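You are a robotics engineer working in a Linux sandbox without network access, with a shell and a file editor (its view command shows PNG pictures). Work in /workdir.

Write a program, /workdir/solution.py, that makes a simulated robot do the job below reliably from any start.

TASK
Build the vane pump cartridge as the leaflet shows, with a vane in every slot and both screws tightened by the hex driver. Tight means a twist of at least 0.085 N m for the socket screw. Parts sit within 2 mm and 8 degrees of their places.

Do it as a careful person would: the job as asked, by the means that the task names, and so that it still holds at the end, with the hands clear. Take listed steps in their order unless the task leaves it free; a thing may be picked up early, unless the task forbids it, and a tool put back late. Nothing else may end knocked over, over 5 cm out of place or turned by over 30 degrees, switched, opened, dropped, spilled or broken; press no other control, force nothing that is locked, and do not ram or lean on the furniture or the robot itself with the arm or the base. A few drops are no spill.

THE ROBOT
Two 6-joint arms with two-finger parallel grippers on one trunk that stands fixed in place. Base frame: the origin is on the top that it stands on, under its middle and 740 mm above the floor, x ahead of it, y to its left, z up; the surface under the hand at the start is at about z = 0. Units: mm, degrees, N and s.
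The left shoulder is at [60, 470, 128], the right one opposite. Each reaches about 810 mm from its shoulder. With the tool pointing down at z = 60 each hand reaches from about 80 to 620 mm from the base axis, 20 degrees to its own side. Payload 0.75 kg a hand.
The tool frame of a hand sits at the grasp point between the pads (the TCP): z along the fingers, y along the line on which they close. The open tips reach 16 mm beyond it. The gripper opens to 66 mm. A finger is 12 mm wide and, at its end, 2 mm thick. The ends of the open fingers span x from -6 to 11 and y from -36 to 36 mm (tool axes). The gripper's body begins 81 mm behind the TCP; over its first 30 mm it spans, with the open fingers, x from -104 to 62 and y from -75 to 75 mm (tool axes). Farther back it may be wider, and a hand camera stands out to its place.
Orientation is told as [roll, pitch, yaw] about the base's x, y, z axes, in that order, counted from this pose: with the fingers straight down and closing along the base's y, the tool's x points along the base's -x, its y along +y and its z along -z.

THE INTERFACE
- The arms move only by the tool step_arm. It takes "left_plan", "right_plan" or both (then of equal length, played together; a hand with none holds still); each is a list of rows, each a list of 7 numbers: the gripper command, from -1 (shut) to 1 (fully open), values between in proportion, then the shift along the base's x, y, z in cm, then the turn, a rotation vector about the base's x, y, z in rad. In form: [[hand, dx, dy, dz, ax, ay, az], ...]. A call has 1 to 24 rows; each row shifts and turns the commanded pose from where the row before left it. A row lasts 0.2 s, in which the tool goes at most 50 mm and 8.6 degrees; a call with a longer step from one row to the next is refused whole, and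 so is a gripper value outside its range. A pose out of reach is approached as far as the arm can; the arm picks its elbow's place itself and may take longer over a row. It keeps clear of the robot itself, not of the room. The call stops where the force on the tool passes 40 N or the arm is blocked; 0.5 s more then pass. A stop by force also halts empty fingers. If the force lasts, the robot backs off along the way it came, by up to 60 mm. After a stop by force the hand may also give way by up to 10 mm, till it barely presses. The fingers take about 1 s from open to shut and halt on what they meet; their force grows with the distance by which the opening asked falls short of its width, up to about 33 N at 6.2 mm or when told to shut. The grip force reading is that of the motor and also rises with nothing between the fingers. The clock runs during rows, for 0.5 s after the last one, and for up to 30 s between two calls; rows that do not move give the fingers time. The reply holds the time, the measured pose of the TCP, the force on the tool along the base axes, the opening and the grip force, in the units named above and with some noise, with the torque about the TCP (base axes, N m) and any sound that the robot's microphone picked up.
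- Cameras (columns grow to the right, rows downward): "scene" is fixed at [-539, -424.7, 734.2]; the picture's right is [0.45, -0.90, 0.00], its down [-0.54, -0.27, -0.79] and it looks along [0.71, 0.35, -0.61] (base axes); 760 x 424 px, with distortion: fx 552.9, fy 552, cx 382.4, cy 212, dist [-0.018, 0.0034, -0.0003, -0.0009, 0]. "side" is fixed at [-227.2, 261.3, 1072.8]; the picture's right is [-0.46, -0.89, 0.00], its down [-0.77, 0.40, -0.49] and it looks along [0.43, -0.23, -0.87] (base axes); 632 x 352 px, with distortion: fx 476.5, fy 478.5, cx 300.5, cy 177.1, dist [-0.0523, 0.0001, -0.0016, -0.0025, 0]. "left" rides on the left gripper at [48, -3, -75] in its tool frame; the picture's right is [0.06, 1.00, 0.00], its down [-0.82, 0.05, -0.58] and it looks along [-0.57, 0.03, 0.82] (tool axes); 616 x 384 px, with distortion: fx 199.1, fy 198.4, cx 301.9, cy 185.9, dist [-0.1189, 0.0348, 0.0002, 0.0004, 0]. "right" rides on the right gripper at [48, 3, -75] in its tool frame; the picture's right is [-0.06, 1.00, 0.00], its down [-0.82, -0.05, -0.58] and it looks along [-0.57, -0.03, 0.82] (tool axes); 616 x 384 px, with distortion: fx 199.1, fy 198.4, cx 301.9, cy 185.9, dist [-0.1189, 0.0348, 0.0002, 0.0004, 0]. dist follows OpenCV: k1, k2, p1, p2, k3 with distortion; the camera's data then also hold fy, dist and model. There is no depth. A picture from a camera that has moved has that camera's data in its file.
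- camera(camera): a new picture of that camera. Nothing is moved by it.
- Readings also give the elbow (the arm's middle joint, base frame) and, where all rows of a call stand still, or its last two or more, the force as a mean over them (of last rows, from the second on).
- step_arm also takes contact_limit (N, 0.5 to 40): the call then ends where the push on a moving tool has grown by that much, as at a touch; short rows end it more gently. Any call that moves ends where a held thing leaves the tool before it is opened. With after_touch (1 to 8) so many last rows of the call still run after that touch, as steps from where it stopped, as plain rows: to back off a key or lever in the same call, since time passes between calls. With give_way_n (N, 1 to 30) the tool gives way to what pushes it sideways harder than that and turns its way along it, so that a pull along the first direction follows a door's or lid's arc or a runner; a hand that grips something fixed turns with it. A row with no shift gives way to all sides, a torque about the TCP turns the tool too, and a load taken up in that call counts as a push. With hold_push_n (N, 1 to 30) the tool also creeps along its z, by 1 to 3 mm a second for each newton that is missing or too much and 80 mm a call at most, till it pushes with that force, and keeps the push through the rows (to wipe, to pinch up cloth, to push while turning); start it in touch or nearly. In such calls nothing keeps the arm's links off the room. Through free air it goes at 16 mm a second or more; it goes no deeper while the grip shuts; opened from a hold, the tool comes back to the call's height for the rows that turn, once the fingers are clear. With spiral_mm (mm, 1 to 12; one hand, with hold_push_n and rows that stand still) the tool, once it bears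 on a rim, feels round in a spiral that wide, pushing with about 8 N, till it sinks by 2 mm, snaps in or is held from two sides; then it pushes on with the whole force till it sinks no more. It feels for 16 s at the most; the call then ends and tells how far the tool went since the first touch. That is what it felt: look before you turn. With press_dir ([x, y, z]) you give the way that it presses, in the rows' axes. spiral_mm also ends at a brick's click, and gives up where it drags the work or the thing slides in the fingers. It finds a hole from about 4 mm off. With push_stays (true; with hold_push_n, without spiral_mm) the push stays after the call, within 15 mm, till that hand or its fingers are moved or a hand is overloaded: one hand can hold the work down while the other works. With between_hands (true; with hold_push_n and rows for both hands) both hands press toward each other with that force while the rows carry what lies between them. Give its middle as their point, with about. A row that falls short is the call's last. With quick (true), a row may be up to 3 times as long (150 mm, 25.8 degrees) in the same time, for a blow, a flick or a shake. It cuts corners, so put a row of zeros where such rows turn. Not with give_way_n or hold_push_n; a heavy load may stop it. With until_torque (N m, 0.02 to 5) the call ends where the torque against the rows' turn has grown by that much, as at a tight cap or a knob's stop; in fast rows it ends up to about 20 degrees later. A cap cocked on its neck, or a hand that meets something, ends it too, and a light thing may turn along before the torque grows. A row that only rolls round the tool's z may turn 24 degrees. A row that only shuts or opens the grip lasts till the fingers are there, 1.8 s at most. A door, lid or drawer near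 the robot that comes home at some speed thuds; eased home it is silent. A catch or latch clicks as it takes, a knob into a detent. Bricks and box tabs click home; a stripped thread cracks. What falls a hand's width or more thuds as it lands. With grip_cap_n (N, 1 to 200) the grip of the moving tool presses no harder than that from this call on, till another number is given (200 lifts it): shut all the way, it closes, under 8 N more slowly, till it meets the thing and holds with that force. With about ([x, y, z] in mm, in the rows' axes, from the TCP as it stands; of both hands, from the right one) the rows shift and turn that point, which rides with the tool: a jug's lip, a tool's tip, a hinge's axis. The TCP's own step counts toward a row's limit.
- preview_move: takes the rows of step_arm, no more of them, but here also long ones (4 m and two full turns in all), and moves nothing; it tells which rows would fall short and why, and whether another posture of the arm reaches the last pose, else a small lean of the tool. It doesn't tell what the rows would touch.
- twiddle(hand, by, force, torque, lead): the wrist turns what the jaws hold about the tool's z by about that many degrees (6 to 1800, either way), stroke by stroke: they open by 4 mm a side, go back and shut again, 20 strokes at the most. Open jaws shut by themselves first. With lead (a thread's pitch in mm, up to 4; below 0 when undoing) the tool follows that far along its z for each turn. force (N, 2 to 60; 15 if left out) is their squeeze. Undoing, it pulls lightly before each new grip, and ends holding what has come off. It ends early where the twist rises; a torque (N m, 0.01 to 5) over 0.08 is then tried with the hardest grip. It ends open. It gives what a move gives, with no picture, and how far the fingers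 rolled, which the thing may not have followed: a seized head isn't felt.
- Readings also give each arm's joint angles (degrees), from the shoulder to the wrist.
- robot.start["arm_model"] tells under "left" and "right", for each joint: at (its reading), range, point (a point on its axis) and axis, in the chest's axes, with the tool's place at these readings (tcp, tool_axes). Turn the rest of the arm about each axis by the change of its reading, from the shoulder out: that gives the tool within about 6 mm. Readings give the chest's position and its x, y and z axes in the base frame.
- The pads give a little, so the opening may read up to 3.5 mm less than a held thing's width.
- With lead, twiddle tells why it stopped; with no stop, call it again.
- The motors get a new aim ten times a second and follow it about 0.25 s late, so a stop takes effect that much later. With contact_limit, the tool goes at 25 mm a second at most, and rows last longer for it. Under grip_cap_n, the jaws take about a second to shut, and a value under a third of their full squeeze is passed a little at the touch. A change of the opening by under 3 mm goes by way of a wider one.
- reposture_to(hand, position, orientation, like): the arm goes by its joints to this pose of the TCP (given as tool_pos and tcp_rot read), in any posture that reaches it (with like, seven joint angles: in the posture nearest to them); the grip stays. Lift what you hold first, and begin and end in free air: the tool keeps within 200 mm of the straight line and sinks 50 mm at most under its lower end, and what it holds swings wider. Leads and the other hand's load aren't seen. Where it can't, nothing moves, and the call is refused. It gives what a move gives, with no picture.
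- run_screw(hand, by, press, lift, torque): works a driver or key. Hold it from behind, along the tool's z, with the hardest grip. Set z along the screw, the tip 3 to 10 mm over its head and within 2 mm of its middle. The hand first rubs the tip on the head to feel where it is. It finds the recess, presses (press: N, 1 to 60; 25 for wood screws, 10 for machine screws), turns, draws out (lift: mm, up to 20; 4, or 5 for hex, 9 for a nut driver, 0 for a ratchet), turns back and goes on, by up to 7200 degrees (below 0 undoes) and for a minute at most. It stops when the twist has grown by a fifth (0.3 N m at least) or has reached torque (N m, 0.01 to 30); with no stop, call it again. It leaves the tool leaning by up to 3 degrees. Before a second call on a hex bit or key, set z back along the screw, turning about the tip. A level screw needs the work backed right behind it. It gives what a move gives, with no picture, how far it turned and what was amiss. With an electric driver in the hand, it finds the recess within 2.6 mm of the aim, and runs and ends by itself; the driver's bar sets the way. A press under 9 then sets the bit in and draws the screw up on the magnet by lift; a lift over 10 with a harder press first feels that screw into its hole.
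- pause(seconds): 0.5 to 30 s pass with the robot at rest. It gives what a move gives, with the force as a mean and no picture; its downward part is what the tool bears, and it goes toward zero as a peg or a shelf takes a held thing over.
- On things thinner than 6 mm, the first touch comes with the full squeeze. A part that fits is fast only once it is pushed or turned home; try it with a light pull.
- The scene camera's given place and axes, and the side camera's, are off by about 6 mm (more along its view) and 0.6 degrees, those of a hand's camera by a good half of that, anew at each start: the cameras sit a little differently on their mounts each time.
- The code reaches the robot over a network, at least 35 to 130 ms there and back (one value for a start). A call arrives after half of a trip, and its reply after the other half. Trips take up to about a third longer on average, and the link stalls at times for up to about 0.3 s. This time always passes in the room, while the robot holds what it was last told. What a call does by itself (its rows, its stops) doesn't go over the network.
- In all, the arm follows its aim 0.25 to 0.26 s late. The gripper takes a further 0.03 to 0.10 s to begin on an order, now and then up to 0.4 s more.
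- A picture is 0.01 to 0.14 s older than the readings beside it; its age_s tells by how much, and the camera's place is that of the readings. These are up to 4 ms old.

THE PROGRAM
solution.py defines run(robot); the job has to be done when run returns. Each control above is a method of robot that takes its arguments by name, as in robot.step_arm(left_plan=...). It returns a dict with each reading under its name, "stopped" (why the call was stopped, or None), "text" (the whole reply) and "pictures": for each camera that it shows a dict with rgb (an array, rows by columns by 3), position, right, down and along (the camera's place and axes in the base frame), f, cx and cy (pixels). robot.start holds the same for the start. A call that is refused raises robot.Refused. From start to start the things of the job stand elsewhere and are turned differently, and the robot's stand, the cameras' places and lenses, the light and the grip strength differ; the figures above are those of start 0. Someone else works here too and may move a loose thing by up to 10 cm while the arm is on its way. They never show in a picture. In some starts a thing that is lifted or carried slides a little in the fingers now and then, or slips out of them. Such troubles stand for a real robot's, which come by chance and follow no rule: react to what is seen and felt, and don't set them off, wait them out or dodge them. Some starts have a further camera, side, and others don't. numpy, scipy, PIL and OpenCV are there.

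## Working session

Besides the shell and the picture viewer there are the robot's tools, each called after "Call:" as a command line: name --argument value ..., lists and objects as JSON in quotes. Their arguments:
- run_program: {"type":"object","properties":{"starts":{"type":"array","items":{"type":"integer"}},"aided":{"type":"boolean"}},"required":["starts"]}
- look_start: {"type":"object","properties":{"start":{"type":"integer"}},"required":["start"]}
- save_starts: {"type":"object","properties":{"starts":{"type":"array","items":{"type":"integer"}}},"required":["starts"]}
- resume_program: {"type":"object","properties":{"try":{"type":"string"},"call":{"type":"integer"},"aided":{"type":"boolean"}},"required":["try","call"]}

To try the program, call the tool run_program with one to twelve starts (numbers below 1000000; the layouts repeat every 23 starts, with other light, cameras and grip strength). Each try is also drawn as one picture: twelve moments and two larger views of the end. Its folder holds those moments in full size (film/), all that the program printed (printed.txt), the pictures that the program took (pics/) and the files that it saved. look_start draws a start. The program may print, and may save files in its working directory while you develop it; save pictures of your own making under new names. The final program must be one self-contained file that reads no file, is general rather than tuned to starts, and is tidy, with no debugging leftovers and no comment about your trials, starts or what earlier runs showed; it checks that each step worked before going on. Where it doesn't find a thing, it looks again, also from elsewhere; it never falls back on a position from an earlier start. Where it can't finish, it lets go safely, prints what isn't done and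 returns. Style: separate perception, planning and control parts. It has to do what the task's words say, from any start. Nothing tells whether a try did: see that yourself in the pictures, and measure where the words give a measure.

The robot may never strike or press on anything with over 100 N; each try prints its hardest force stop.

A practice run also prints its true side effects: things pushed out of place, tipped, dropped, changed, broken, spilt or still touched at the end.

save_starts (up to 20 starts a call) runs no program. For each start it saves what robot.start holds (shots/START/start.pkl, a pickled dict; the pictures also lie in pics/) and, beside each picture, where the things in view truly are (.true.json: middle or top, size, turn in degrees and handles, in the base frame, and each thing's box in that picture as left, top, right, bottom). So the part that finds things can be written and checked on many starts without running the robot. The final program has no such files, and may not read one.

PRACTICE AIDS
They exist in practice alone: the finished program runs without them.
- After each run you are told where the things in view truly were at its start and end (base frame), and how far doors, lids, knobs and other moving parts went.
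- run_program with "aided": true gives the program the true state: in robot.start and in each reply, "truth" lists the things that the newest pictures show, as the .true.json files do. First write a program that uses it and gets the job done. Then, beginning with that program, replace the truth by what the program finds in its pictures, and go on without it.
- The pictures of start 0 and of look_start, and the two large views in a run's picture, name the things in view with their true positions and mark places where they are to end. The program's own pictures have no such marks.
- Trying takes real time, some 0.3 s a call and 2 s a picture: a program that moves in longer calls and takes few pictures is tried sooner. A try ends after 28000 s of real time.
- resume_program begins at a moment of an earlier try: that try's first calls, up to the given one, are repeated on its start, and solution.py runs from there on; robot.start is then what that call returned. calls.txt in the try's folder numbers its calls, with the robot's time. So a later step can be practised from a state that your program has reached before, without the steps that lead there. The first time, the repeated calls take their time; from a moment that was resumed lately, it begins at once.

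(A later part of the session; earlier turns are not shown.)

```bash
cd /workdir && cat src/d_search.py src/e_plan.py src/f_control.py
```

```text
# ============================================================================
# PERCEPTION: FINDING THINGS ANYWHERE ON THE BENCH
# ============================================================================

BENCH_X, BENCH_Y = (-180.0, 420.0), (-480.0, 480.0)
BLUE, STEEL, BRASS, ORANGE = (-9, -0.45), (-0.4, 0.12), (0.1, 9), (0.45, 9)  # ranges of tint


def patch_ring(radius, z):
    return arc(radius, z)[::4, :3]


def patch_rows(length, y, z):
    return np.array(list(itertools.product(np.linspace(8 - length / 2, length / 2 - 8, 7), (-y, y), [z])))


@dataclass
class Looks:
    """How a thing looks: its edges, its radius, the turn after which it looks the same
    again, and patches (points, range of tint)."""
    shape: Shape
    size: float
    period: float
    patches: list

    def tint_share(self, picture, pose, shifts=(0, 0, 0)):
        """The share of the patches' visible points that have their tint, for each shift."""
        right = shown = 0
        for points, (low, high) in self.patches:
            where = picture.index(picture.project(carried(pose, points) + np.reshape(shifts, (-1, 1, 3))))
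            tint, free = picture.tint[where], picture.free[where]
            right, shown = right + (free * (tint > low) * (tint < high)).sum(1), shown + free.sum(1)
        return right / (shown + 1)

    def merit(self, picture, fit):
        return fit.hits / (fit.shown + 40) * (0.5 + 0.5 * self.tint_share(picture, fit.pose)[0])


def rough_poses(picture, looks, count=2):
    """The most promising poses of a standing thing in the whole picture, with their scores."""
    tile = 60.0
    shifts = np.array(list(itertools.product(*[symmetric_range(tile / 2, 4)] * 2, [0])))
    turns = np.arange(0, looks.period, 6) if looks.size > DISC_RADIUS else looks.period / 3 * np.arange(3)
    guesses = []
    for x, y in itertools.product(np.arange(*BENCH_X, tile) + tile / 2, np.arange(*BENCH_Y, tile) + tile / 2):
        if norm(picture.camera[:2, 3] - (x, y)) > 1.15 * picture.camera[2, 3]:
            continue
        near = shifts[picture.shows(shifts + (x, y, 10))]
        for turn in turns if len(near) else ():
            pose = upright(x, y, 0, turn)
            tints = looks.tint_share(picture, pose, near)
            likely = tints > 0.4
            if likely.any():
                scores = picture.match(looks.shape, pose, near[likely], slack=4, most=70) * (1 + tints[likely])
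                guesses.append((scores.max(), frame(near[likely][scores.argmax()]) @ pose))
    chosen = []
    for score, pose in sorted(guesses, key=lambda guess: -guess[0]):
        if len(chosen) < count and all(norm((pose - other)[:2, 3]) > 30 for _, other in chosen):
            chosen.append((score, pose))
    return chosen


def candidates(pictures, looks, count=7):
    """Fits of a thing in the pictures, as (merit, picture's number, fit), the best first."""
    rough = [(score, number, pose) for number, picture in enumerate(pictures)
             for score, pose in rough_poses(picture, looks)]
    round_thing = looks.size <= DISC_RADIUS
    covariance = np.diag([3, 3, 6, 2.5, 2.5, looks.period / 6 if round_thing else 3]) ** 2
    found = []
    for _, number, pose in sorted(rough, key=lambda guess: -guess[0])[:count]:
        for turn in (0, 180) if looks.period > 180 else (0,):
            fit = locate(pictures[number], looks.shape, pose @ upright(yaw=turn), covariance, looks.size)
            found.append((looks.merit(pictures[number], fit), number, fit))
    return sorted(found, key=lambda candidate: -candidate[0])


# ============================================================================
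# PLANNING
# Obstacles are upright cylinders (x, y, radius, foot, top).
# ============================================================================

def box_points(xs, ys, zs, step):
    axes = [np.linspace(low, high, 2 + int((high - low) / step)) for low, high in (xs, ys, zs)]
    points = np.array(list(itertools.product(*axes)))
    return points[((points == points[0]) | (points == points[-1])).any(1)]


def cylinder_points(radius, foot, top):
    return np.vstack([np.c_[polar(radius, np.arange(0, 360, 20)), np.full(18, z)] for z in (foot, top)])


HAND_BODY = np.vstack([box_points((-34, 34), (-75, 75), (-115, -81), 18),
                       box_points((-104, -34), (-25, 25), (-150, -100), 18),
                       box_points((36, 64), (-16, 16), (-100, -66), 18),
                       box_points((-40, 40), (-40, 40), (-240, -130), 30)])
STAND = np.array([(0, 0, 52, 0, 45), (0, 0, 42, 45, 95)]
                 + [(-0.4 * (z - 70), 0, 26, z, z + 30) for z in range(95, 520, 30)]
                 + [(*shoulder[:2], *size) for shoulder in SHOULDERS.values()
                    for size in ((105, 0, 12), (64, 0, 165))])


def hand_points(opening):
    fingers = [(x, sign * (opening / 2 + out), TIP_Z - up)
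               for up in (0, 6, 12, 20, 30, 42, 56, 70, 84) for sign in (-1, 1)
               for x in (-1.5 - 0.3 * up, TIP_X, 8.2 + 0.2 * up) for out in (0, 2 + 0.45 * up)]
    return np.vstack([HAND_BODY, fingers])


def clearance(points, obstacles):
    """The least distance between any of the points and any of the obstacles."""
    x, y, radius, foot, top = np.transpose(obstacles)[:, :, None]
    beside = np.hypot(points[:, 0] - x, points[:, 1] - y) - radius
    return float(np.maximum(beside, np.maximum(points[:, 2] - top, foot - points[:, 2])).min())


def stretch(side, tool):
    """The distance from shoulder to wrist, as a share of the longest possible."""
    return norm(wrist_of(tool) - SHOULDERS[side]) / (UPPER_ARM + FOREARM)


def joint_room(side, tool):
    angles = joint_angles(side, tool)
    return float(np.minimum(angles - JOINT_LOW, JOINT_HIGH - angles).min())


def swing(side, start, end):
    """The turn about the vertical between two tool poses, the way that the wrist can roll."""
    change = joint_angles(side, end) - joint_angles(side, start)
    by_joints = change[0] - change[5]
    return by_joints + wrapped(bearing(end[:, 1]) - bearing(start[:, 1]) - by_joints)


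def glide(side, start, end, stride, turn_stride=7.5):
    """Even steps from one tool pose to the other, without the first."""
    yaw = swing(side, start, end)
    step = step_between(start, nudged(end, np.r_[0, 0, 0, 0, 0, -yaw]))
    count = int(max(norm(step[:3]) / stride, (abs(yaw) + norm(step[3:])) / turn_stride)) + 1
    return [nudged(nudged(start, step * share), np.r_[0, 0, 0, 0, 0, yaw * share])
            for share in np.arange(1, count + 1) / count]


class Planner:
    """Judges poses and finds ways among the obstacles.

    Beyond the span of the parts along x, room is left for a leaflet that leans away.
    """

    def __init__(self, obstacles, span):
        self.obstacles = np.vstack([STAND, np.reshape(obstacles, (-1, 5))])
        self.span = span

    def room(self, tool, body):
        points = carried(tool, body)
        lean = 0.45 * points[:, 2] + 1000 * (points[:, 2] > 285)
        to_ends = np.minimum(points[:, 0] - self.span[0], self.span[1] - points[:, 0]) + lean
        return min(clearance(points, self.obstacles), float(to_ends.min()))

    def cost(self, side, tool, body):
        """How awkward it is to work at a pose and to rise from it; 100 or more is not to be tried."""
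        above = raised(tool, 45)
        if stretch(side, above) > 0.985 or min(joint_room(side, tool), joint_room(side, above)) < 8:
            return 1000.0
        room = min(self.room(tool, body), self.room(above, body))
        body_room = min(self.room(tool, HAND_BODY), self.room(above, HAND_BODY))
        return (100 * (room < 1) + max(0.0, 8 - room) + 0.04 * max(0.0, 32 - body_room) ** 2
                + 200 * max(0.0, stretch(side, tool) - 0.88))

    def way(self, side, start, end, body):
        """Poses to pass: up, across (round an obstacle if need be), and down at the end."""
        low = max(start[2, 3], end[2, 3])
        across = np.r_[polar(1, bearing(end[:, 3] - start[:, 3]) + 90), 0]
        options = sorted(itertools.product((0, 15, 30, 45, 60, 90, 120, 160), (0, 60, -60, 130, -130)),
                         key=lambda option: option[0] + 0.3 * abs(option[1]))
        best_room, best = -np.inf, None
        for rise, detour in options:
            first, last = (raised(pose, low + rise - pose[2, 3]) for pose in (start, end))
            straight = [first] + glide(side, first, last, 25)
            middle = [frame(detour * across) @ straight[len(straight) // 2]] if detour else []
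            corners = [self._in_reach(side, pose) for pose in (first, *middle, last)]
            passed = [pose for a, b in zip(corners, corners[1:]) for pose in glide(side, a, b, 25, 15)]
            room = min(self.room(pose, body) for pose in corners[:1] + passed)
            if room > best_room + 2:
                best_room, best = room, corners + [end]
            if room >= 20:
                break
        return best

    @staticmethod
    def _in_reach(side, tool):
        inward = polar(3, bearing(SHOULDERS[side] - tool[:3, 3]))
        while stretch(side, tool) > 0.985:
            tool = upright(*inward) @ tool
        return tool


# ============================================================================
# CONTROL
# ============================================================================

FULL_OPENING = 66.0


def joint_lag(side, tool, heading):
    """By how much the joints trail their command, under gravity and by friction."""
    reach = norm((wrist_of(tool) - SHOULDERS[side])[:2]) / 100
    by_gravity = np.array([0, -0.3, -0.18, 0, 0.2, 0]) * (reach - 3)
    return by_gravity + heading * np.array([0, 0.18 * reach, 0.46, 0, 0.28, 0])


class Link:
    """The robot and its newest readings."""

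    def __init__(self, robot):
        self.robot, self.readings = robot, dict(robot.start)

    def call(self, control, **arguments):
        reply = getattr(self.robot, control)(**arguments)
        self.readings.update(reply)
        return reply


class Arm:
    """One arm. aim is the commanded pose, tool the pose that the readings give."""

    def __init__(self, link, side):
        self.link, self.side = link, side
        self.aim, self.asked_opening = self.tool, FULL_OPENING
        self.sent, self.heading = self.aim, np.zeros(6)
        self.mount = CAMERA_MOUNTS[side]
        self.visit = 0  # counts the long moves
        self.held = None

    def reading(self, name):
        return self.link.readings[f"{self.side}_{name}"]

    @property
    def tool(self):
        turn = Rotation.from_euler("xyz", self.reading("tcp_rot"), degrees=True)
        return frame(self.reading("tool_pos"), turn.as_rotvec(degrees=True)) @ DOWN

    @property
    def opening(self):
        return float(self.reading("grip_width"))

    def shoot(self):
        return self.link.call("camera", camera=self.side)["pictures"][self.side]

    def _advance(self, aim):
        """The step of the command that leads the tool to the next aim, the joints' lag included."""
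        change = joint_angles(self.side, aim) - joint_angles(self.side, self.aim)
        if norm(change) < 1e-6:
            return np.zeros(6)
        self.heading = np.clip(self.heading + change / 0.25, -1, 1)
        lead = joint_jacobian(self.side, aim, aim[:3, 3]) @ joint_lag(self.side, aim, self.heading)
        step = step_between(self.sent, nudged(aim, lead))
        step *= min(1, 49 / (norm(step[:3]) + 1e-9), 8.5 / (norm(step[3:]) + 1e-9))
        self.aim, self.sent = aim, nudged(self.sent, step)
        return step

    def play(self, aims, **options):
        """Plays one row for each aim; tells whether all of them ran."""
        for first in range(0, len(aims), 24):
            rows = []
            for aim in aims[first:first + 24]:
                step = self._advance(aim)
                grip = 2 * self.asked_opening / FULL_OPENING - 1
                rows.append(np.r_[grip, step[:3] / 10, np.radians(step[3:])].tolist())
            reply = self.link.call("step_arm", **{f"{self.side}_plan": rows}, **options)
            if reply["stopped"] or any("out of reach" in key for key in reply):
                self.aim = self.sent = self.tool
                return False
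        return True

    def grip(self, opening):
        self.asked_opening = min(opening, FULL_OPENING)
        self.play([self.aim])

    def follow(self, corners):
        """Moves through the corners, slowing at each."""
        aims = [self.aim]
        for corner in corners:
            if norm(step_between(aims[-1], corner)) > 0.5:
                aims += glide(self.side, aims[-1], corner, 30) + [corner]
        self.visit += 1
        return self.play(aims[1:])

    def rise(self, height, stride=10, **options):
        """Shifts the aim straight up, or down."""
        return self.play(glide(self.side, self.aim, raised(self.aim, height), stride), **options)

    def settle(self, goal, slack=0.5, tries=7):
        """Brings the reading to the goal; tells whether it got there.

        Friction makes small corrections stick, so each one is a fresh descent from above.
        """
        for attempt in range(tries + 1):
            miss = step_between(self.tool, goal)
            allowed = slack * (1 + 0.12 * attempt)
            if norm(miss[:2]) < allowed and abs(miss[2]) < 1 + allowed and norm(miss[3:]) < 0.5 + allowed:
                return True
            if attempt < tries:
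                gain = 1.0 if attempt == 0 else np.where(abs(miss) > 1.5, 0.9, 0.6)
                aim = nudged(self.aim, gain * miss)
                self.play(glide(self.side, self.aim, raised(aim, 20), 30)
                          + [raised(aim, height) for height in (12, 6, 0, 0)])
        return False
```

```bash
cd /workdir && cat src/g_job.py src/z_dev.py
```

```text
# ============================================================================
# THE JOB
# ============================================================================
SIZES = {"port plate": 42, "cam ring": 42, "top plate": 42, "rotor": 24, "vane block": 90, "screw block": 105}
BODIES = {"pin": cylinder_points(4, 0, 40), "vane": cylinder_points(5.5, 0, 20), "screw": cylinder_points(5, 0, 42),
          "rotor": cylinder_points(24, 0, 20), "cam ring": cylinder_points(42.7, 0, 20), "port plate": cylinder_points(42.7, 0, 14),
          "top plate": np.vstack([cylinder_points(42.7, 0, 10),cylinder_points(18, 10, 23)]), "hex driver": cylinder_points(3, 0, 62)}


def grip_pose(tip_height, yaw, x=0.0):
    return upright(x, 0, tip_height, yaw) @ DOWN @ frame((-TIP_X, 0, -TIP_Z))


@dataclass
class Held:
    name: str
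    pose: np.ndarray
    width: float


class Job:
    def __init__(self, robot):
        self.link = Link(robot)
        self.arms = {side: Arm(self.link, side) for side in SHOULDERS}
        self.belief = Belief()
        self.places = {}
        self.stock = {"pin": list(PIN_SOCKETS), "screw": list(SCREW_SOCKETS), "vane": list(VANE_SOCKETS), "hex driver": [DRIVER_SOCKET]}
        self.built = []
        self.spin = 0.0

    def has(self, name):
        return [pose for n, pose in self.built if n == name]

    def shape(self, name):
        shape = SHAPES[name]
        if name == "port plate":
            base = upright(z=PORT_HEIGHT)
            if self.has("top plate"):
                return (TOP_FACE + disc_wall(10)).at(upright(z=RING_TOP)) + Shape([arc(42, z, facing=1) for z in (0, 14)])
            if self.has("cam ring"):
                shape = (RING_FACE + disc_wall(20, 41.9)).at(base)
            foot = RING_TOP if self.has("cam ring") else PORT_HEIGHT
            for pose in self.has("pin"):
                shape += Shape([arc(3.07, 44, pose[:2, 3])], posts=[(*pose[:2, 3], 4, foot, 43)])
            if self.has("rotor"):
                shape += ROTOR_BORE.at(base)
        for kind in {"vane block": ["vane"], "screw block": ["pin", "screw", "hex driver"]}.get(name, []):
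            for pose in self.stock[kind]:
                shape += SHAPES[kind].at(pose)
        return shape

    def planner(self, skip=None):
        obstacles = []
        for name, place in self.places.items():
            if name == "screw block":
                local = [(x, 0, 24, 0, 18) for x in range(-85, 86, 34)] + [(85, 0, 9, 0, 34)]
                local += [(*p[:2, 3], 5, 0, 46) for p in self.stock["pin"] + self.stock["screw"]]
                if name == skip: local = []
                local += [(*p[:2, 3], 13, 0, 138) for p in self.stock["hex driver"]]
            elif name == skip:
                local = [(*p[:2, 3], 4, 0, 44) for p in self.has("pin")] if name == "port plate" and not self.has("top plate") else []
            elif name == "vane block":
                local = [(*p[:2, 3], 18, 0, 24) for p in VANE_SOCKETS]
            else:
                local = [(0, 0, SIZES[name], 0, (57 if self.has("top plate") else 44) if name == "port plate" else 23)]
            obstacles += Shape(drums=local).at(place.pose).drums
        xs = [p.pose[0, 3] for p in self.places.values()] + [o[0] for o in obstacles]
        return Planner(obstacles, (min(xs + [0]) - 60, max(xs + [260]) + 60))

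    def sighting(self, arm, name, tool):
        load = arm.held.name if arm.held and arm.held.name in SIZES else None
        return Sighting(arm.side, tool, load, arm.visit, self.places[name])

    def goal(self, arm, name, local):
        tool = self.places[name].pose @ local
        for _ in range(2):
            tool = self.belief.expect(self.sighting(arm, name, tool))[0] @ local
        return tool

    def body(self, arm):
        points = hand_points(arm.asked_opening if not arm.held else arm.opening)
        return np.vstack([points, carried(arm.held.pose, BODIES[arm.held.name])]) if arm.held else points

    def travel(self, arm, goal):
        way = self.planner().way(arm.side, arm.tool, goal, self.body(arm))
        arm.follow([raised(p, 7 if arm.held and arm.held.name in SIZES else 0) for p in way])
        print('  travel', step_between(goal, arm.tool))

    def picture(self, arm):
        picture = Picture(arm.shoot(), arm.tool @ arm.mount)
        picture.hide_fingers(arm.tool, arm.opening)
        if arm.held:
            if arm.held.name in SIZES:
                f = locate(picture, SHAPES[arm.held.name], arm.tool @ arm.held.pose, np.diag([1.5, 1.5, 1.5, 1.5, 1.5, 2.5]) ** 2, SIZES[arm.held.name])
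                print("  held", f.hits, f.shown, step_between(arm.held.pose, inv(arm.tool) @ f.pose))
                if f.share > .6: arm.held.pose = inv(arm.tool) @ f.pose
            pose = arm.tool @ arm.held.pose
            before = picture.free.copy()
            picture.hide_solid(carried(pose, BODIES[arm.held.name]))
            if arm.held.name == "cam ring":
                for z in (0, 20):
                    before &= cv2.fillPoly(np.zeros_like(before), [np.int32(picture.project(carried(pose, arc(24, z, oval=1.5)[:, :3])) + .5)], 1)
                picture.free |= before
        return picture

    def look(self, arm, name):
        picture = self.picture(arm)
        sighting = self.sighting(arm, name, arm.tool)
        prior, covariance = self.belief.expect(sighting)
        fit = locate(picture, self.shape(name), prior, 2 * covariance, SIZES[name])
        items = [(self.shape(name), fit.pose)]
        if fit.share > 0.45:
            self.belief.learn(sighting, fit)
        print("  look", name, fit.hits, fit.shown, step_between(prior, fit.pose), np.sqrt(np.diag(covariance)))
        if name == "port plate" and self.has("rotor") and not self.has("top plate"):
            turn, f2 = best_turn(picture, ROTOR_SLOTS, fit.pose @ upright(z=PORT_HEIGHT, yaw=self.spin), 16)
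            if f2.share > .55: self.spin += turn
            items.append((ROTOR_SLOTS, f2.pose))
            print("  spin", round(self.spin, 1), f2.hits, f2.shown)
        note(picture, items, arm)
        return fit

    def aim_at(self, arm, name, local):
        self.places[name].loosen(0.7, 0.7)
        for _ in range(3):
            arm.settle(self.goal(arm, name, local), 2.0, 3)
            self.look(arm, name)
            miss = step_between(arm.tool, self.goal(arm, name, local))
            if norm(miss[:3]) < 6 and norm(miss[3:]) < 3:
                break

    def choose(self, arm, name, locals_, opening, extra=None):
        planner, body = self.planner(name), hand_points(opening)
        tools = [self.places[name].pose @ local for local in locals_]
        costs = [planner.cost(arm.side, tool, body) + 0.01 * abs(swing(arm.side, arm.tool, tool))
                 + 0.005 * abs(joint_angles(arm.side, tool)[5]) for tool in tools]
        costs = np.array(costs) + (0 if extra is None else extra)
        print(" choose", name, np.round(costs).astype(int).tolist())
        return int(np.argmin(costs))

    def pick(self, arm, kind, source, socket, grips, opening, depth, out, extra=None):
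        print("PICK", kind)
        local = socket @ grips[self.choose(arm, source, [socket @ g for g in grips], opening, extra)]
        arm.asked_opening = max(opening, 50)
        self.travel(arm, self.goal(arm, source, raised(local, depth + 14)))
        self.aim_at(arm, source, raised(local, depth + 10))
        arm.asked_opening = opening
        arm.settle(self.goal(arm, source, raised(local, depth + 4)), 1.0, 3)
        goal = self.goal(arm, source, local)
        arm.settle(goal, 0.6)
        before = arm.tool
        arm.grip(0)
        pose = inv(arm.tool) @ goal @ inv(local) @ socket
        print("  gripped", arm.opening, arm.reading("grip_force"), "moved", step_between(before, arm.tool), "held", step_between(inv(local) @ socket, pose))
        step = step_between(inv(local) @ socket, pose) * (1, 0, 1, 0, 1, 0)
        arm.held = Held(kind, nudged(inv(local) @ socket, step), arm.opening)
        arm.rise(out + 18, 6)
        print("  lifted", arm.opening, arm.tool[:3, 3] - before[:3, 3])
        if kind == source:
            del self.places[source]

    def insert(self, arm, seats, engage, depth, opening, extra=None, aside=0, target="port plate"):
        kind = arm.held.name
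        print("INSERT", kind)
        seat = seats[self.choose(arm, target, [raised(s, engage - depth) @ inv(arm.held.pose) for s in seats], opening, extra)]
        def local(height): return raised(seat, engage + height) @ inv(arm.held.pose)
        if aside:
            self.travel(arm, self.goal(arm, target, local(24) @ frame((-aside, 0, 0))))
            self.aim_at(arm, target, local(20) @ frame((-aside, 0, 0)))
            arm.settle(self.goal(arm, target, local(16)), 2.0, 3)
        else:
            self.travel(arm, self.goal(arm, target, local(16)))
        self.aim_at(arm, target, local(10))
        for attempt in range(4):
            goal = self.goal(arm, target, local(3))
            arm.settle(goal, 0.45)
            print("  above", step_between(goal, arm.tool), arm.reading("contact_force"))
            pushed = 0
            for _ in range(10):
                sunk = goal[2, 3] - 3 - arm.tool[2, 3]
                if sunk > depth - 1.5 or pushed - sunk - 3 > 8:
                    break
                stride = min(depth - sunk, 6 if sunk < 3 else 10)
                arm.rise(-stride, 3); pushed += stride
                print("   down", round(pushed,1), step_between(goal, arm.tool), arm.reading("contact_force"), arm.opening)
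            if sunk > 3:
                break
            self.look(arm, target)
            arm.rise(pushed + 15)
            self.aim_at(arm, target, local(10))
        else:
            raise Trouble("no insertion")
        note(self.picture(arm), [], arm)
        arm.grip(opening)
        arm.held = None
        self.built.append((kind, seat))
        arm.rise(45)
        arm.grip(66)
        self.places[target].loosen(1.5, 2)
        self.look(arm, target)

    def near(self, name):
        return min(self.arms.values(), key=lambda arm: norm(SHOULDERS[arm.side] - self.places[name].pose[:3, 3]))

    def park(self, arm):
        goal = upright(250, 0.93 * SHOULDERS[arm.side][1], 220) @ DOWN
        if norm(goal[:3, 3] - arm.tool[:3, 3]) > 40:
            arm.follow([raised(arm.tool, 220 - arm.tool[2, 3]) if stretch(arm.side, raised(arm.tool, 220 - arm.tool[2, 3])) < .97 else Planner._in_reach(arm.side, raised(arm.tool, 220 - arm.tool[2, 3])), goal])

    def use(self, name):
        arm = self.near(name)
        for other in self.arms.values():
            if other is not arm:
                self.park(other)
        return arm

    def calibrate(self):
        for arm in self.arms.values():
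            self.park(arm)
            shots = [(self.link.robot.start["pictures"][arm.side], arm.opening)]
            arm.grip(20)
            shots.append((arm.shoot(), arm.opening))
            arm.mount = fit_mount(arm.side, shots)
            print(arm.side, step_between(CAMERA_MOUNTS[arm.side], arm.mount))

    def pin(self, i):
        arm = self.use("screw block")
        self.pick(arm, "pin", "screw block", self.stock["pin"][0], [grip_pose(26, a) for a in range(0, 360, 30)], 22, 14, 14)
        self.stock["pin"].pop(0)
        yaws = np.arange(0, 360, 20)
        seats = [upright(*PIN_HOLES[i], 4, a) for a in yaws]
        extra = np.array([norm(carried(s @ inv(arm.held.pose), (40, 0, 0))[:2]) / 25 for s in seats])
        self.insert(arm, seats, 10, 10, 22, extra)

    def rotor(self):
        arm = self.use("rotor")
        self.pick(arm, "rotor", "rotor", np.eye(4), [grip_pose(8, a + 18) for a in SLOT_ANGLES], 62, 12, 0)
        self.insert(arm, [upright(0, 0, 14, a) for a in SLOT_ANGLES], 18, 18, 58, aside=40)

    def ring(self):
        arm = self.use("cam ring")
        self.pick(arm, "cam ring", "cam ring", np.eye(4), [upright(yaw=a) @ grip_pose(5, b, 34.5) for a in (0, 180) for b in (90, 270)], 30, 15, 0)
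        self.insert(arm, [upright(0, 0, 14, a) for a in (0, 180)], 30, 13, 24, aside=60)

    def vane(self, i):
        arm = self.use("vane block")
        self.pick(arm, "vane", "vane block", self.stock["vane"][0], [grip_pose(12, a) for a in (0, 180)], 16, 8, 6)
        self.stock["vane"].pop(0)
        seats = [upright(yaw=self.spin + SLOT_ANGLES[i]) @ upright(19, 0, 14, a) for a in (0, 180)]
        extra = np.array([norm(carried(s @ inv(arm.held.pose), (40, 0, 0))[:2]) / 25 for s in seats])
        self.insert(arm, seats, 20, 10, 12, extra)

    def top(self):
        arm = self.use("top plate")
        self.pick(arm, "top plate", "top plate", np.eye(4), [grip_pose(13, a) for a in range(0, 360, 30)], 52, 10, 0)
        self.insert(arm, [upright(0, 0, 34, a) for a in (0, 180)], 10, 10, 50, aside=60)

    def screw(self, i):
        arm = self.use("screw block")
        self.pick(arm, "screw", "screw block", self.stock["screw"][0], [grip_pose(33, a) for a in range(0, 360, 15)], 24, 9, 14)
        self.stock["screw"].pop(0)
        seats = [upright(*SCREW_HOLES[i], 14, a) for a in range(0, 360, 20)]
        extra = np.array([norm(carried(s @ inv(arm.held.pose), (40, 0, 0))[:2]) / 25 for s in seats])
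        self.insert(arm, seats, 30, 29, 18, extra)

    def steps(self):
        return ([(self.calibrate,), (self.pin, 0), (self.pin, 1), (self.rotor,), (self.ring,)] + [(self.vane, i) for i in range(10)]
                + [(self.top,), (self.screw, 0), (self.screw, 1)])


import pickle, base64, traceback, zlib, time
np.set_printoptions(suppress=True, precision=2, linewidth=200)
LOG = []; NOTES = []
class Rec:
    def __init__(s, r): s.r = r; s.start = r.start; s.Refused = r.Refused; s.n = 0
    def __getattr__(s, name):
        def f(**k):
            r = getattr(s.r, name)(**k); s.n += 1
            LOG.append((s.n, name, k, r))
            bad = [r.get('stopped')] + [v for a, v in r.items() if 'out of reach' in a]
            if any(bad): print('   !!', s.n, name, bad)
            return r
        return f
def note(picture, items, arm):
    NOTES.append(dict(n=REC.n, side=arm.side, camera=picture.camera, free=np.packbits(picture.free), tool=arm.tool, opening=arm.opening,
        held=arm.held and dict(vars(arm.held)), items=[(vars(s), p) for s, p in items]))
class PK(pickle.Pickler):
    def persistent_id(s, o):
        if isinstance(o, Rec): return 'robot'
        if isinstance(o, type) and globals().get(o.__name__) is o: return o.__name__
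class UP(pickle.Unpickler):
    def persistent_load(s, i): return REC if i == 'robot' else globals()[i]
def dumps(o):
    import io; b = io.BytesIO(); PK(b).dump(o); return b.getvalue()
def run(robot):
    global REC
    import io
    REC = Rec(robot); first = 0
    if STATE:
        job, first, REC.n = UP(io.BytesIO(zlib.decompress(base64.b64decode(STATE)))).load()
    else:
        job = Job(REC)
        for n, (x, y, a) in LAYOUT.items(): job.places[n] = Place(upright(x, y, 0, a), np.array([3., 3, 3]) ** 2)
    try:
        for i, (f, *a) in enumerate(job.steps()):
            if i < first: continue
            if i >= LAST: break
            print('== step', i, f.__name__, a, 'call', REC.n, 't', job.link.readings['t'])
            f(*a)
            for k in ('pictures', 'truth', 'text'): job.link.readings.pop(k, None)
            open('state%02d.bin' % (i + 1), 'wb').write(zlib.compress(dumps((job, i + 1, REC.n))))
        print('== end call', REC.n, 't', job.link.readings['t'])
        EXTRA(job)
    except Exception: print(traceback.format_exc())
    pickle.dump((LOG, NOTES), open('log.pkl', 'wb'))
def EXTRA(job): pass
```

```bash
cd /workdir && cat dev/drv.py dev/x5.py dev/x6.py dev/t5.py dev/off.py dev/show.py dev/lay.py
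```

```text
CAP=Shape([arc(8.7,134),arc(8.7,134,span=(6,366))])
def rod_end(picture,line):
    """line: pixels from the rod's root outwards; returns the pixel of its end"""
    def strip(px,across,along):
        return np.mean([cv2.remap(picture.smooth,np.float32(px+(u,v))[None],None,cv2.INTER_CUBIC)[0] for u in across for v in along],0)
    def contrast(px,along):
        m=strip(px,(-1,0,1),along);return np.minimum(norm(m-strip(px,(-5,),along),axis=1),norm(m-strip(px,(5,),along),axis=1))
    def centre(px):
        us=symmetric_range(2.5,.1);q=px+np.c_[us,0*us];al=range(2,10)
        e=lambda w:norm(strip(q,(w+1.5,),al)-strip(q,(w-1.5,),al),axis=1)
        return us[(e(3.2)*e(-3.2)).argmax()]
    best=max(((c[i],u,i) for u in (-1.5,0,1.5) for c in [contrast(line+(u,0),(1.5,2.5,3.5,4.5))-3*contrast(line+(u,0),(-1.5,-2.5,-3.5))] for i in [c.argmax()]))
    i=best[2];line=line+(centre(line[i]),0)
    fine=norm(strip(line,(-1,0,1),(.75,))-strip(line,(-1,0,1),(-.75,)),axis=1)*(abs(line[:,1]-line[i,1])<2)
    return line[fine.argmax()],best[0]
def through(p,tool,pixel,z):
    P=np.array([0,0,z],float)
    for _ in range(4):
        q=p.project(carried(tool,P+np.array([(0,0,0),(1,0,0),(0,1,0)])));P[:2]+=np.linalg.solve((q[1:]-q[0]).T,pixel-q[0])
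    return P
def rod_pose(tip,grip):
    z=(grip-tip)/norm(grip-tip);y=np.cross(z,(1,0,0));y/=norm(y);M=frame(tip);M[:3,:3]=np.c_[np.cross(y,z),y,z];return M
def held_driver(p,tool,pose):
    z0=pose[2,3];xs=symmetric_range(9,.1)
    px,c=rod_end(p,p.project(carried(tool,np.c_[xs+2.6,0*xs,0*xs+z0])))
    grip=np.array([0,0,8.])
    poses=[rod_pose(through(p,tool,px,z0+dz)-(2.6,0,0),grip) for dz in symmetric_range(14,.5)]
    sc=[p.match(CAP,tool@q,(0,0,0),5)[0] for q in poses];q=poses[np.argmax(sc)]
    B=np.kron(np.eye(2),tool[:3,:3]);cov=B@np.diag([.02,.02,2,.5,.2,.1])**2@B.T
    f=refine(p,CAP,tool@q,cov,tool@q,(4,3,2,1.5));n=inv(tool)@f.pose
    new=rod_pose(through(p,tool,px,n[2,3])-(2.6,0,0),carried(n,(0,0,134)))
    print('  held',f.hits,f.shown,'tip',new[:3,3],'grip',carried(new,(0,0,new[2,3]-8))[:2],'%.2f c%d'%(max(sc),c))
    return new@upright(yaw=yaw_of(inv(new)@pose))
CAP=Shape([arc(8.7,134),arc(8.7,134,span=(6,366))])
def rod_end(picture,line):
    """line: pixels from the rod's root outwards; returns the pixel of its end"""
    def strip(px,across,along):
        return np.mean([cv2.remap(picture.smooth,np.float32(px+(u,v))[None],None,cv2.INTER_CUBIC)[0] for u in across for v in along],0)
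    def contrast(px,along):
        m=strip(px,(-1,0,1),along);return np.minimum(norm(m-strip(px,(-5,),along),axis=1),norm(m-strip(px,(5,),along),axis=1))
    def centre(px):
        us=symmetric_range(2.5,.1);q=px+np.c_[us,0*us];al=range(2,10)
        e=lambda w:norm(strip(q,(w+1.5,),al)-strip(q,(w-1.5,),al),axis=1)
        return us[(e(3.2)*e(-3.2)).argmax()]
    best=max(((c[i],u,i) for u in (-1.5,0,1.5) for c in [contrast(line+(u,0),(1.5,2.5,3.5,4.5))-3*contrast(line+(u,0),(-1.5,-2.5,-3.5))] for i in [c.argmax()]))
    i=best[2];line=line+(centre(line[i]),0)
    fine=norm(strip(line,(-1,0,1),(.75,))-strip(line,(-1,0,1),(-.75,)),axis=1)*(abs(line[:,1]-line[i,1])<2)
    return line[fine.argmax()],best[0]
def through(p,tool,pixel,z):
    P=np.array([0,0,z],float)
    for _ in range(4):
        q=p.project(carried(tool,P+np.array([(0,0,0),(1,0,0),(0,1,0)])));P[:2]+=np.linalg.solve((q[1:]-q[0]).T,pixel-q[0])
    return P
def rod_pose(tip,grip):
    z=(grip-tip)/norm(grip-tip);y=np.cross(z,(1,0,0));y/=norm(y);M=frame(tip);M[:3,:3]=np.c_[np.cross(y,z),y,z];return M
def held_driver(p,tool,pose):
    z0=pose[2,3];xs=symmetric_range(9,.1)
    px,c=rod_end(p,p.project(carried(tool,np.c_[xs+2.6,0*xs,0*xs+z0])))
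    grip=np.array([0,0,8.])
    poses=[rod_pose(through(p,tool,px,z0+dz)-(2.6,0,0),grip) for dz in symmetric_range(14,.5)]
    sc=[p.match(CAP,tool@q,(0,0,0),5)[0] for q in poses];q=poses[np.argmax(sc)]
    B=np.kron(np.eye(2),tool[:3,:3]);cov=B@np.diag([.02,.02,2,.5,.2,.1])**2@B.T
    f=refine(p,CAP,tool@q,cov,tool@q,(4,3,2,1.5));n=inv(tool)@f.pose
    new=rod_pose(through(p,tool,px,n[2,3])-(2.6,0,0),carried(n,(0,0,134)))
    print('  held',f.hits,f.shown,'tip',new[:3,3],'grip',carried(new,(0,0,new[2,3]-8))[:2],'%.2f c%d'%(max(sc),c))
    return new@upright(yaw=yaw_of(inv(new)@pose))
def roll(arm,angle,sink=0,rate=20,**k):
    n=int(np.ceil(abs(angle)/rate));axis=arm.sent[:3,2];s=np.r_[axis*sink/n,axis*angle/n]
    r=arm.link.call('step_arm',**{arm.side+'_plan':[np.r_[-1,s[:3]/10,np.radians(s[3:])].tolist()]*n},**k)
    arm.sent=nudged(arm.sent,s*n);arm.aim=arm.aim@frame((0,0,sink),(0,0,angle));return r
def settle_tip(self,goal,slack,tries=6):
    T=self.held.pose
    for attempt in range(tries + 1):
        miss = step_between(self.tool@T, goal@T)
        allowed = slack * (1 + 0.12 * attempt)
        if norm(miss[:2]) < allowed and abs(miss[2]) < 1 + allowed and norm(miss[3:]) < 0.7 + allowed:
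            return attempt
        if attempt < tries:
            gain = 1.0 if attempt == 0 else np.where(abs(miss) > 1.5, 0.9, 0.6)
            aim = nudged(self.aim@T, gain * miss)@inv(T)
            self.play(glide(self.side, self.aim, raised(aim, 20), 30) + [raised(aim, height) for height in (12, 6, 0, 0)])
    return -1
def save(job,name):
    for k in ('pictures', 'text'): job.link.readings.pop(k, None)
    open(name,'wb').write(zlib.compress(dumps((job,18,REC.n))));print('saved',name,REC.n)

GH=84
def measure(job,arm,held=True):
    p=Picture(arm.shoot(),arm.tool@arm.mount);p.hide_fingers(arm.tool,arm.opening+3)
    if held: arm.held.pose=held_driver(p,arm.tool,arm.held.pose)
    new=arm.held.pose
    p.hide_solid(carried(arm.tool@new,cylinder_points(3,0,62)));p.hide_solid(carried(arm.tool@new,cylinder_points(12,66,134)))
    sg=job.sighting(arm,'port plate',arm.tool);prior,c=job.belief.expect(sg);g=locate(p,job.shape('port plate'),prior,2*c,42);job.belief.learn(sg,g)
    print('  look',g.hits,g.shown,step_between(prior,g.pose));note(p,[(CAP+Shape([arc(2.6,0)]),arm.tool@new),(job.shape('port plate'),g.pose)],arm)
def EXTRA(job):
    arm=job.use("screw block")
    arm.sent=arm.sent@DOWN@frame(turn=(.4,-.7,0))@DOWN;arm.aim=arm.aim@DOWN@frame(turn=(.4,-.7,0))@DOWN
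    job.pick(arm,"hex driver","screw block",DRIVER_SOCKET,[grip_pose(GH,a)@frame((TIP_X,0,0)) for a in range(15,360,30)],44,134-GH,30)
    job.stock["hex driver"].pop()
    arm.rise(20)
    i=1
    seats=[upright(*SCREW_HOLES[i],55,a) for a in range(0,360,10)]
    k=np.argmin([abs(joint_angles(arm.side,job.places["port plate"].pose@s@inv(arm.held.pose))[5]+110) for s in seats]);seat=seats[k]
    H0=arm.held.pose.copy()
    def H(): M=H0.copy();M[:3,3]=arm.held.pose[:3,3];return M
    def goal(h): return job.goal(arm,"port plate",raised(seat,h)@inv(H()))
    job.travel(arm,goal(30))
    top=0
    def off(): return step_between(G@H(),arm.tool@H())[:3]
    def show(tag,r={}):
        x={k:v for k,v in r.items() if not k.startswith(('left','right','chest','truth','text','t','pictures')) and v}
        r=job.link.readings;lag=joint_angles(arm.side,arm.sent)[5]-r['right_joint angles'][6]
        tr=[(int(t['centre'][2]),int(t['yaw'])) for t in r['truth'] if t['name']=='port plate' or t['name']=='socket screw' and t['centre'][0]<130]
        print('  ',tag,np.round(off(),1),'r',r['right_joint angles'][6],'lag %.1f'%lag,r['right_contact_force'][2],r['right_ft_torque'][2],arm.opening,tr,x or '')
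        return lag,r['right_ft_torque'][2]
    tight=0
    for stroke in range(20):
        fine=stroke>=6
        arm.settle(goal(20)@frame((-20,0,0)),4,2);arm.visit+=1;job.places['port plate'].loosen(.5,.5+3*tight);measure(job,arm)
        G=goal(0)
        a=settle_tip(arm,raised(G,top+4),1)
        if fine:
            measure(job,arm,False);G=goal(0);a=settle_tip(arm,raised(G,top+4),.35)
        show('above%d'%a);z0=arm.tool[2,3];pushed=0
        while pushed-(z0-arm.tool[2,3])<2.5 and off()[2]>top-6:
            d=max(2.5,off()[2]-top);arm.rise(-d,3);pushed+=d;show('down')
        step=20 if fine else 135;done=0;z1=off()[2]
        while done<(270 if not fine or off()[2]<top-2 else 100):
            lag,tq=show('',roll(arm,step,rate=10 if fine else 20));done+=step
            if fine and (tq>.1 or lag>1.3): step=5
            if tq>.3+.1*tight: tight+=1;break
        if fine: note(job.picture(arm),[],arm)
        show('back',roll(arm,-2-lag));done-=2+lag
        arm.rise(24,6);show('up')
        roll(arm,-done)
        top=max(-5,top-done/360)
        if tight>=4: break
def EXTRA(job):
    for arm in job.arms.values():
        t=arm.tool;arm.aim=arm.sent=upright(*t[:3,3],bearing(t[:,1])-90)@DOWN
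    def view(arm,x,y):
        s=np.sign(SHOULDERS[arm.side][1]);T=upright(0,0,0,-90*s)@DOWN@frame(turn=(0,7,0));T[:3,3]=(x,y*s,300)-(T@arm.mount)[:3,3];return T
    for arm in job.arms.values():
        arm.follow([raised(arm.aim,max(0,225-arm.aim[2,3])),view(arm,220,380)])
    for arm in job.arms.values():
        for i,(x,y) in enumerate(((220,380),(130,270),(130,160),(150,50))):
            arm.follow([view(arm,x,y)]);note(job.picture(arm),[],arm)
            if i==0:
                arm.grip(20);note(job.picture(arm),[],arm);arm.asked_opening=66
        arm.follow([view(arm,220,380)])
exec(open('/workdir/dev/show.py').read().split("if __name__")[0]);sys.path.insert(0,'/workdir/dev');from lay import lay
def truth(s):
    L=lay(s%23);T={}
    for n,k in (('port plate',)*2,('cam ring',)*2,('slotted rotor','rotor'),('top plate',)*2):
        t=[t for t in L if t['name']==n][0];T[k]=upright(*t['centre'][:2],0,t['yaw'])
    V=[t for t in L if t['name']=='vane'];T['vane block']=upright(*np.mean([t['centre'][:2] for t in V],0),0,V[0]['yaw']+90)
    V=[t for t in L if t['name']=='locating pin'];T['screw block']=upright(*np.mean([t['centre'][:2] for t in V],0),0,V[0]['yaw'])@upright(66)
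    return T
def stocked(n,*ks): return sum((SHAPES[k].at(p) for k,S in ks for p in S),SHAPES[n])
LK={'port plate':Looks(SHAPES['port plate'],42,180,[(patch_ring(28,14),BRASS)]),'cam ring':Looks(SHAPES['cam ring'],42,180,[(patch_ring(34,20),STEEL)]),
 'top plate':Looks(SHAPES['top plate'],42,180,[(patch_ring(28,10),STEEL)]),'rotor':Looks(SHAPES['rotor'],24,36,[(patch_ring(18,20),STEEL)]),
 'vane block':Looks(stocked('vane block',('vane',VANE_SOCKETS)),90,180,[(patch_rows(170,30,10),BLUE)]),
 'screw block':Looks(stocked('screw block',('pin',PIN_SOCKETS),('screw',SCREW_SOCKETS),('hex driver',[DRIVER_SOCKET])),105,360,[(patch_rows(210,15,18),BLUE),(np.array([(85,0,z) for z in (80,95,110,125)]),ORANGE)])}
if __name__=='__main__':
  for s in map(int,sys.argv[2:]):
    LOG,N=load(sys.argv[1]+'_start%d/'%s);T=truth(s);pics=[];t0=time.time()
    for side in SHOULDERS:
        M=[n for n in N if n['side']==side];mount=fit_mount(side,[(n['pic'].data,n['opening']) for n in M[:2]])
        if mount is None: print('NO MOUNT',side);mount=CAMERA_MOUNTS[side]
        for n in M:
            if n['opening']>50: p=Picture(n['pic'].data,n['tool']@mount);p.hide_fingers(n['tool'],n['opening']);pics.append(p)
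    o=[]
    for name,lk in LK.items():
        C=candidates(pics,lk);r=''
        for m,i,f in C[:5]:
            d=norm((f.pose-T[name])[:2,3]);a=abs(wrapped(yaw_of(f.pose)-yaw_of(T[name]),lk.period))
            r+=' %d%s'%(100*m,'' if d<45 and a<10 else 'y' if d<45 else 'X')
        o.append(name[:3]+r)
    print(s,' |'.join(o),'%.0fs'%(time.time()-t0),flush=True)
import glob,pickle,time,sys
for f in sorted(glob.glob('/workdir/src/[a-y]_*.py')): exec(compile(open(f).read(),f,'exec'))
np.set_printoptions(suppress=True,precision=2,linewidth=200)
def toolof(rd,h):
    M=np.eye(4);M[:3,:3]=Rotation.from_euler('xyz',rd[h+'_tcp_rot'],degrees=True).as_matrix();M[:3,3]=rd[h+'_tool_pos'];return M@DOWN
def draw(pic,items,box=None,sc=2,size=(240,170),label=''):
    if box is None:
        c=pic.project(carried(items[0][1],(0,0,15))) ;x=int(np.clip(c[0]-size[0]/2,0,616-size[0]));y=int(np.clip(c[1]-size[1]/2,0,384-size[1]));box=(x,y,x+size[0],y+size[1])
    im=np.uint8(255*(pic.rgb/255)**.75)[box[1]:box[3],box[0]:box[2],::-1];im=cv2.resize(np.ascontiguousarray(im),None,fx=sc,fy=sc,interpolation=cv2.INTER_CUBIC)
    for (shape,pose),col in zip(items,((0,0,255),(0,255,0),(255,0,255))*9):
        P,_=pic.samples(shape,pose)
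        for (u,v),s in zip(pic.project(P),pic.shows(P)): cv2.circle(im,(int((u-box[0]+.5)*sc),int((v-box[1]+.5)*sc)),0 if sc<3 else 1,col if s else (255,255,0),-1)
    cv2.putText(im,label,(3,14),0,.45,(0,255,255),1)
    return im
def grid(ims,cols,out='/workdir/v/a.png'):
    ims=list(ims);H=max(i.shape[0] for i in ims);W=max(i.shape[1] for i in ims)
    ims=[np.pad(i,((0,H-i.shape[0]),(0,W-i.shape[1]),(0,0))) for i in ims]
    while len(ims)%cols: ims.append(ims[0]*0)
    cv2.imwrite(out,np.vstack([np.hstack(ims[i:i+cols]) for i in range(0,len(ims),cols)]))
exec(open('/workdir/dev/off.py').read())
def load(run):
    LOG,NOTES=pickle.load(open(glob.glob(f'/workdir/runs/{run}{"" if run[-1]=="/" else "*/"}log.pkl')[0],'rb'));R={e[0]:e for e in LOG}
    for n in NOTES:
        p=Picture(R[n['n']][3]['pictures'][n['side']],n['camera']);p.free=np.unpackbits(n['free']).reshape(p.free.shape);n['pic']=p
        n['items']=[(Shape(**s),q) for s,q in n['items']];n['truth']=R[n['n']][3].get('truth')
    return LOG,NOTES
if __name__=='__main__':
    o=dict(a.split('=') for a in sys.argv[2:]);LOG,N=load(sys.argv[1])
    lo,hi=map(int,o.get('r','0,99999').split(','));N=[n for n in N if lo<=n['n']<=hi]
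    if 'n' in o: N=[n for n in N if str(n['n']) in o['n'].split(',')]
    box=tuple(map(int,o.get('box','185,20,425,220').split(',')))
    grid([draw(n['pic'],n['items'] if 'raw' not in o else [],box,float(o.get('sc',1.5)),label=str(n['n'])) for n in N[:int(o.get('max',16))]],int(o.get('cols',4)))
import json,glob,numpy as np
def lay(s):
    L={}
    for f in glob.glob(f'/workdir/shots/{s}/pics/*.true.json'):
        for t in json.load(open(f))['things']: L[(t['name'],tuple(t['centre']))]=t
    return list(L.values())
if __name__=='__main__':
  for s in range(23):
    L=lay(s);o=[]
    for n in('port plate','cam ring','slotted rotor','top plate','vane','locating pin'):
        A=[t for t in L if t['name']==n]
        if not A: o.append(n[:4]+' -');continue
        c=np.mean([t['centre'] for t in A],0);o.append('%s %4d %4d %4d'%(n.split()[-1][:3] if n[0] in 'csl' else n[:3],c[0],c[1],A[0]['yaw']))
        if n[0]=='p': o[-1]+=' L%d R%d'%(np.hypot(c[0]-60,c[1]-470),np.hypot(c[0]-60,c[1]+470))
    print('%2d'%s,' | '.join(o))
  print({t['name'] for s in range(23) for t in lay(s)})
```

```bash
cd /workdir && python3 dev/lay.py; ls runs; cat shots/0/pics/000_scene.true.json | head -c 3000; df -h /workdir | tail -1
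```

```text
 0 por  130   37 -100 L438 R511 | rin  246  -66  -98 | rot   79  187   -2 | top  181  172 -164 | van   64 -163  -35 | pin  214 -198  -87
 1 por  176   24 -167 L460 R507 | rin  224 -116   35 | rot  250 -302  -20 | top   -3 -184  131 | van  178  236  150 | pin   27  169   93
 2 por  257  170  148 L358 R669 | rin  252   19 -116 | rot   25  221 -138 | top  179  336 -100 | van   76 -253    9 | pin  278 -149 -119
 3 por  153   18 -175 L461 R496 | rin  210 -319 -101 | rot  126 -149   80 | top   64 -310   56 | van  176  265 -168 | pin  -14  149   66
 4 por  116   28  -19 L445 R501 | rin  270  189 -176 | rot  120  275  -79 | top   -5  235  -87 | van   50 -214   23 | pin  189 -104  -83
 5 por  210 -118  -84 L606 R382 | rin   12  118  -31 | rot  202   -2 -125 | top  207  102   72 | van   63 -226    4 | pin  254 -244 -109
 6 por  215  -20  -52 L513 R475 | rin   35  131   38 | rot  179  178  -90 | top  153  327  -25 | van   88 -212   11 | pin  196 -191  -64
 7 por  139   10  -98 L466 R486 | rin  -13  269  130 | rot  188  347 -176 | top  126  154 -109 | van   97 -209   20 | pin  273 -100 -105
 8 por  177  -11 -153 L495 R473 | rin   85  239  137 | rot   18  103 -123 | top  323  213 -174 | van   64 -180   -2 | pin  212 -225 -106
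 9 por  188   38 -110 L450 R523 | rin   67  154  100 | rot   53  299  133 | top  251  213 -175 | van   88 -145    3 | pin  233  -92  -79
10 por  115   34    6 L439 R506 | rin  108  177 -120 | rot   54  319  -17 | top  248  144  164 | van   98 -180   24 | pin  227  -86  -86
11 por  231  -75  120 L571 R430 | rin   49 -142  -86 | rot  310 -232 -106 | top  132 -279  -62 | van  246  203 -167 | pin   89  103  124
12 por   15  136   75 L337 R607 | rin  215 -227 -101 | rot  151   66  110 | top  144  -39  -10 | van  268  207  171 | pin  142  167   92
13 por  174  -95  -46 L576 R391 | rin  105   97  -90 | rot  259  214 -108 | top  265  103   -2 | van   39 -195   -5 | pin  155 -269  -70
14 por  161   99    1 L384 R577 | rin  104  216    9 | rot  -19  158  110 | top  287  322 -118 | van   72 -236  -27 | pin  215  -17  -64
15 por  228   53   -8 L449 R549 | rin   63  316  146 | rot  118  -26  123 | top  114  187 -175 | van   35 -187   -5 | pin  160 -291  -73
16 por  128   36 -112 L439 R510 | rin    3  134  113 | rot  -89  301  -72 | top    8  315  177 | van   24 -168   -3 | pin  145 -118  -57
17 por  196   -6  -15 L495 R483 | rin   -4  121   86 | rot   66  276 -112 | top  245  208  -38 | van   35 -189  -19 | pin  212 -179  -64
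18 por  174   -6   18 L489 R477 | rin  180 -177  118 | rot  222 -354  -95 | top  -44 -315  141 | van  243  201  161 | pin   28  113   94
19 por  217   78  -50 L422 R570 | rin   28  160  -62 | rot   76  312   35 | top  239  241   -7 | van   79 -210   28 | pin  227  -81  -70
20 por  129   44  119 L431 R518 | rin  138  247  177 | rot  125  343  119 | top  249    8    8 | van   21 -236   -8 | pin  195 -116 -105
21 por  130  -80  -82 L554 R396 | rin  118   64  -78 | rot   69  167 -122 | top  288  297  -21 | van   96 -313   25 | pin  227 -211  -67
22 por  147  -79   -6 L555 R400 | rin  215 -390  -68 | rot  -33 -112   91 | top  176 -210 -100 | van  238  154  147 | pin   19  130   68
{'cam ring', 'vane block', 'socket screw', 'top plate', 'penetrating oil can', 'vane', 'leaflet', 'port plate', 'locating pin', 'oil can', 'slotted rotor', 'hex driver', 'lid', 'screw block'}
003_start0
004_start0
005_start0
005_start7
006_start0
007_start0
008_start7
009_start0
010_start0
011_start0
011_start3
011_start7
012_start0
013_start0
014_start0
015_start0
016_start0
017_start0
018_start0
019_start0
020_start0
021_start0
021_start1
021_start10
021_start11
021_start2
021_start3
021_start4
021_start5
021_start6
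021_start7
021_start8
021_start9
{"time_s": 0.0, "things": [{"name": "port plate", "centre": [130.0, 37.0, 16.0], "size": [84.0, 84.0, 32.0], "yaw": -100.0, "tilt": 0, "foot_top_z": [0.0, 32.0], "box": [302, 237, 346, 271]}, {"name": "cam ring", "centre": [246.0, -66.0, 10.0], "size": [84.0, 84.0, 20.0], "yaw": -98.0, "tilt": 0, "foot_top_z": [0.0, 20.0], "box": [376, 216, 417, 250]}, {"name": "slotted rotor", "centre": [79.0, 187.0, 10.0], "size": [46.0, 47.0, 20.0], "yaw": -2.0, "tilt": 0, "foot_top_z": [0.0, 20.0], "box": [233, 235, 258, 257]}, {"name": "top plate", "centre": [181.0, 172.0, 12.0], "size": [84.0, 84.0, 23.0], "yaw": -164.0, "tilt": 0, "foot_top_z": [0.0, 23.0], "box": [262, 206, 302, 232]}, {"name": "vane", "centre": [86.0, -96.0, 14.0], "size": [11.0, 3.0, 20.0], "yaw": -35.0, "tilt": 0, "foot_top_z": [4.0, 24.0], "box": [372, 282, 378, 290]}, {"name": "vane", "centre": [67.0, -124.0, 14.0], "size": [11.0, 3.0, 20.0], "yaw": -35.0, "tilt": 0, "foot_top_z": [4.0, 24.0], "box": [381, 294, 386, 302]}, {"name": "vane", "centre": [47.0, -151.0, 14.0], "size": [11.0, 3.0, 20.0], "yaw": -35.0, "tilt": 0, "foot_top_z": [4.0, 24.0], "box": [390, 306, 396, 315]}, {"name": "vane", "centre": [27.0, -179.0, 14.0], "size": [11.0, 3.0, 20.0], "yaw": -35.0, "tilt": 0, "foot_top_z": [4.0, 24.0], "box": [399, 320, 406, 329]}, {"name": "vane", "centre": [8.0, -207.0, 14.0], "size": [11.0, 3.0, 20.0], "yaw": -35.0, "tilt": 0, "foot_top_z": [4.0, 24.0], "box": [410, 334, 417, 343]}, {"name": "vane", "centre": [120.0, -120.0, 14.0], "size": [11.0, 3.0, 20.0], "yaw": -35.0, "tilt": 0, "foot_top_z": [4.0, 24.0], "box": [392, 274, 397, 282]}, {"name": "vane", "centre": [101.0, -148.0, 14.0], "size": [11.0, 3.0, 20.0], "yaw": -35.0, "tilt": 0, "foot_top_z": [4.0, 24.0], "box":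 [401, 286, 407, 294]}, {"name": "vane", "centre": [81.0, -176.0, 14.0], "size": [11.0, 3.0, 20.0], "yaw": -35.0, "tilt": 0, "foot_top_z": [4.0, 24.0], "box": [411, 298, 417, 306]}, {"name": "vane", "centre": [62.0, -203.0, 14.0], "size": [11.0, 3.0, 20.0], "yaw": -35.0, "tilt": 0, "foot_top_z": [4.0, 24.0], "box": [421, 310, 427, 319]}, {"name": "vane", "centre": [42.0, -231.0, 14.0], "size": [11.0, 3.0, 20.0], "yaw": -35.0, "tilt": 0, "foot_top_z": [4.0, 24.0], "box": [431, 324, 438, 333]}, {"name": "locating pin", "centre": [213.0, -179.0, 24.0], "size": [8.0, 8.0, 40.0], "yaw": -87.0, "tilt": 0, "foot_top_z": [4.0, 44.0], "box": [441, 245, 446, 258]}, {"name": "locating pin", "centre": [215.0, -217.0, 24.0], "size": [8.0, 8.0, 40.0], "yaw": -87.0, "tilt": 0, "foot_top_z": [4.0, 44.0], "box": [460, 250, 466, 263]}]}/dev/vda        252G  2.2G   79G   3% /
```

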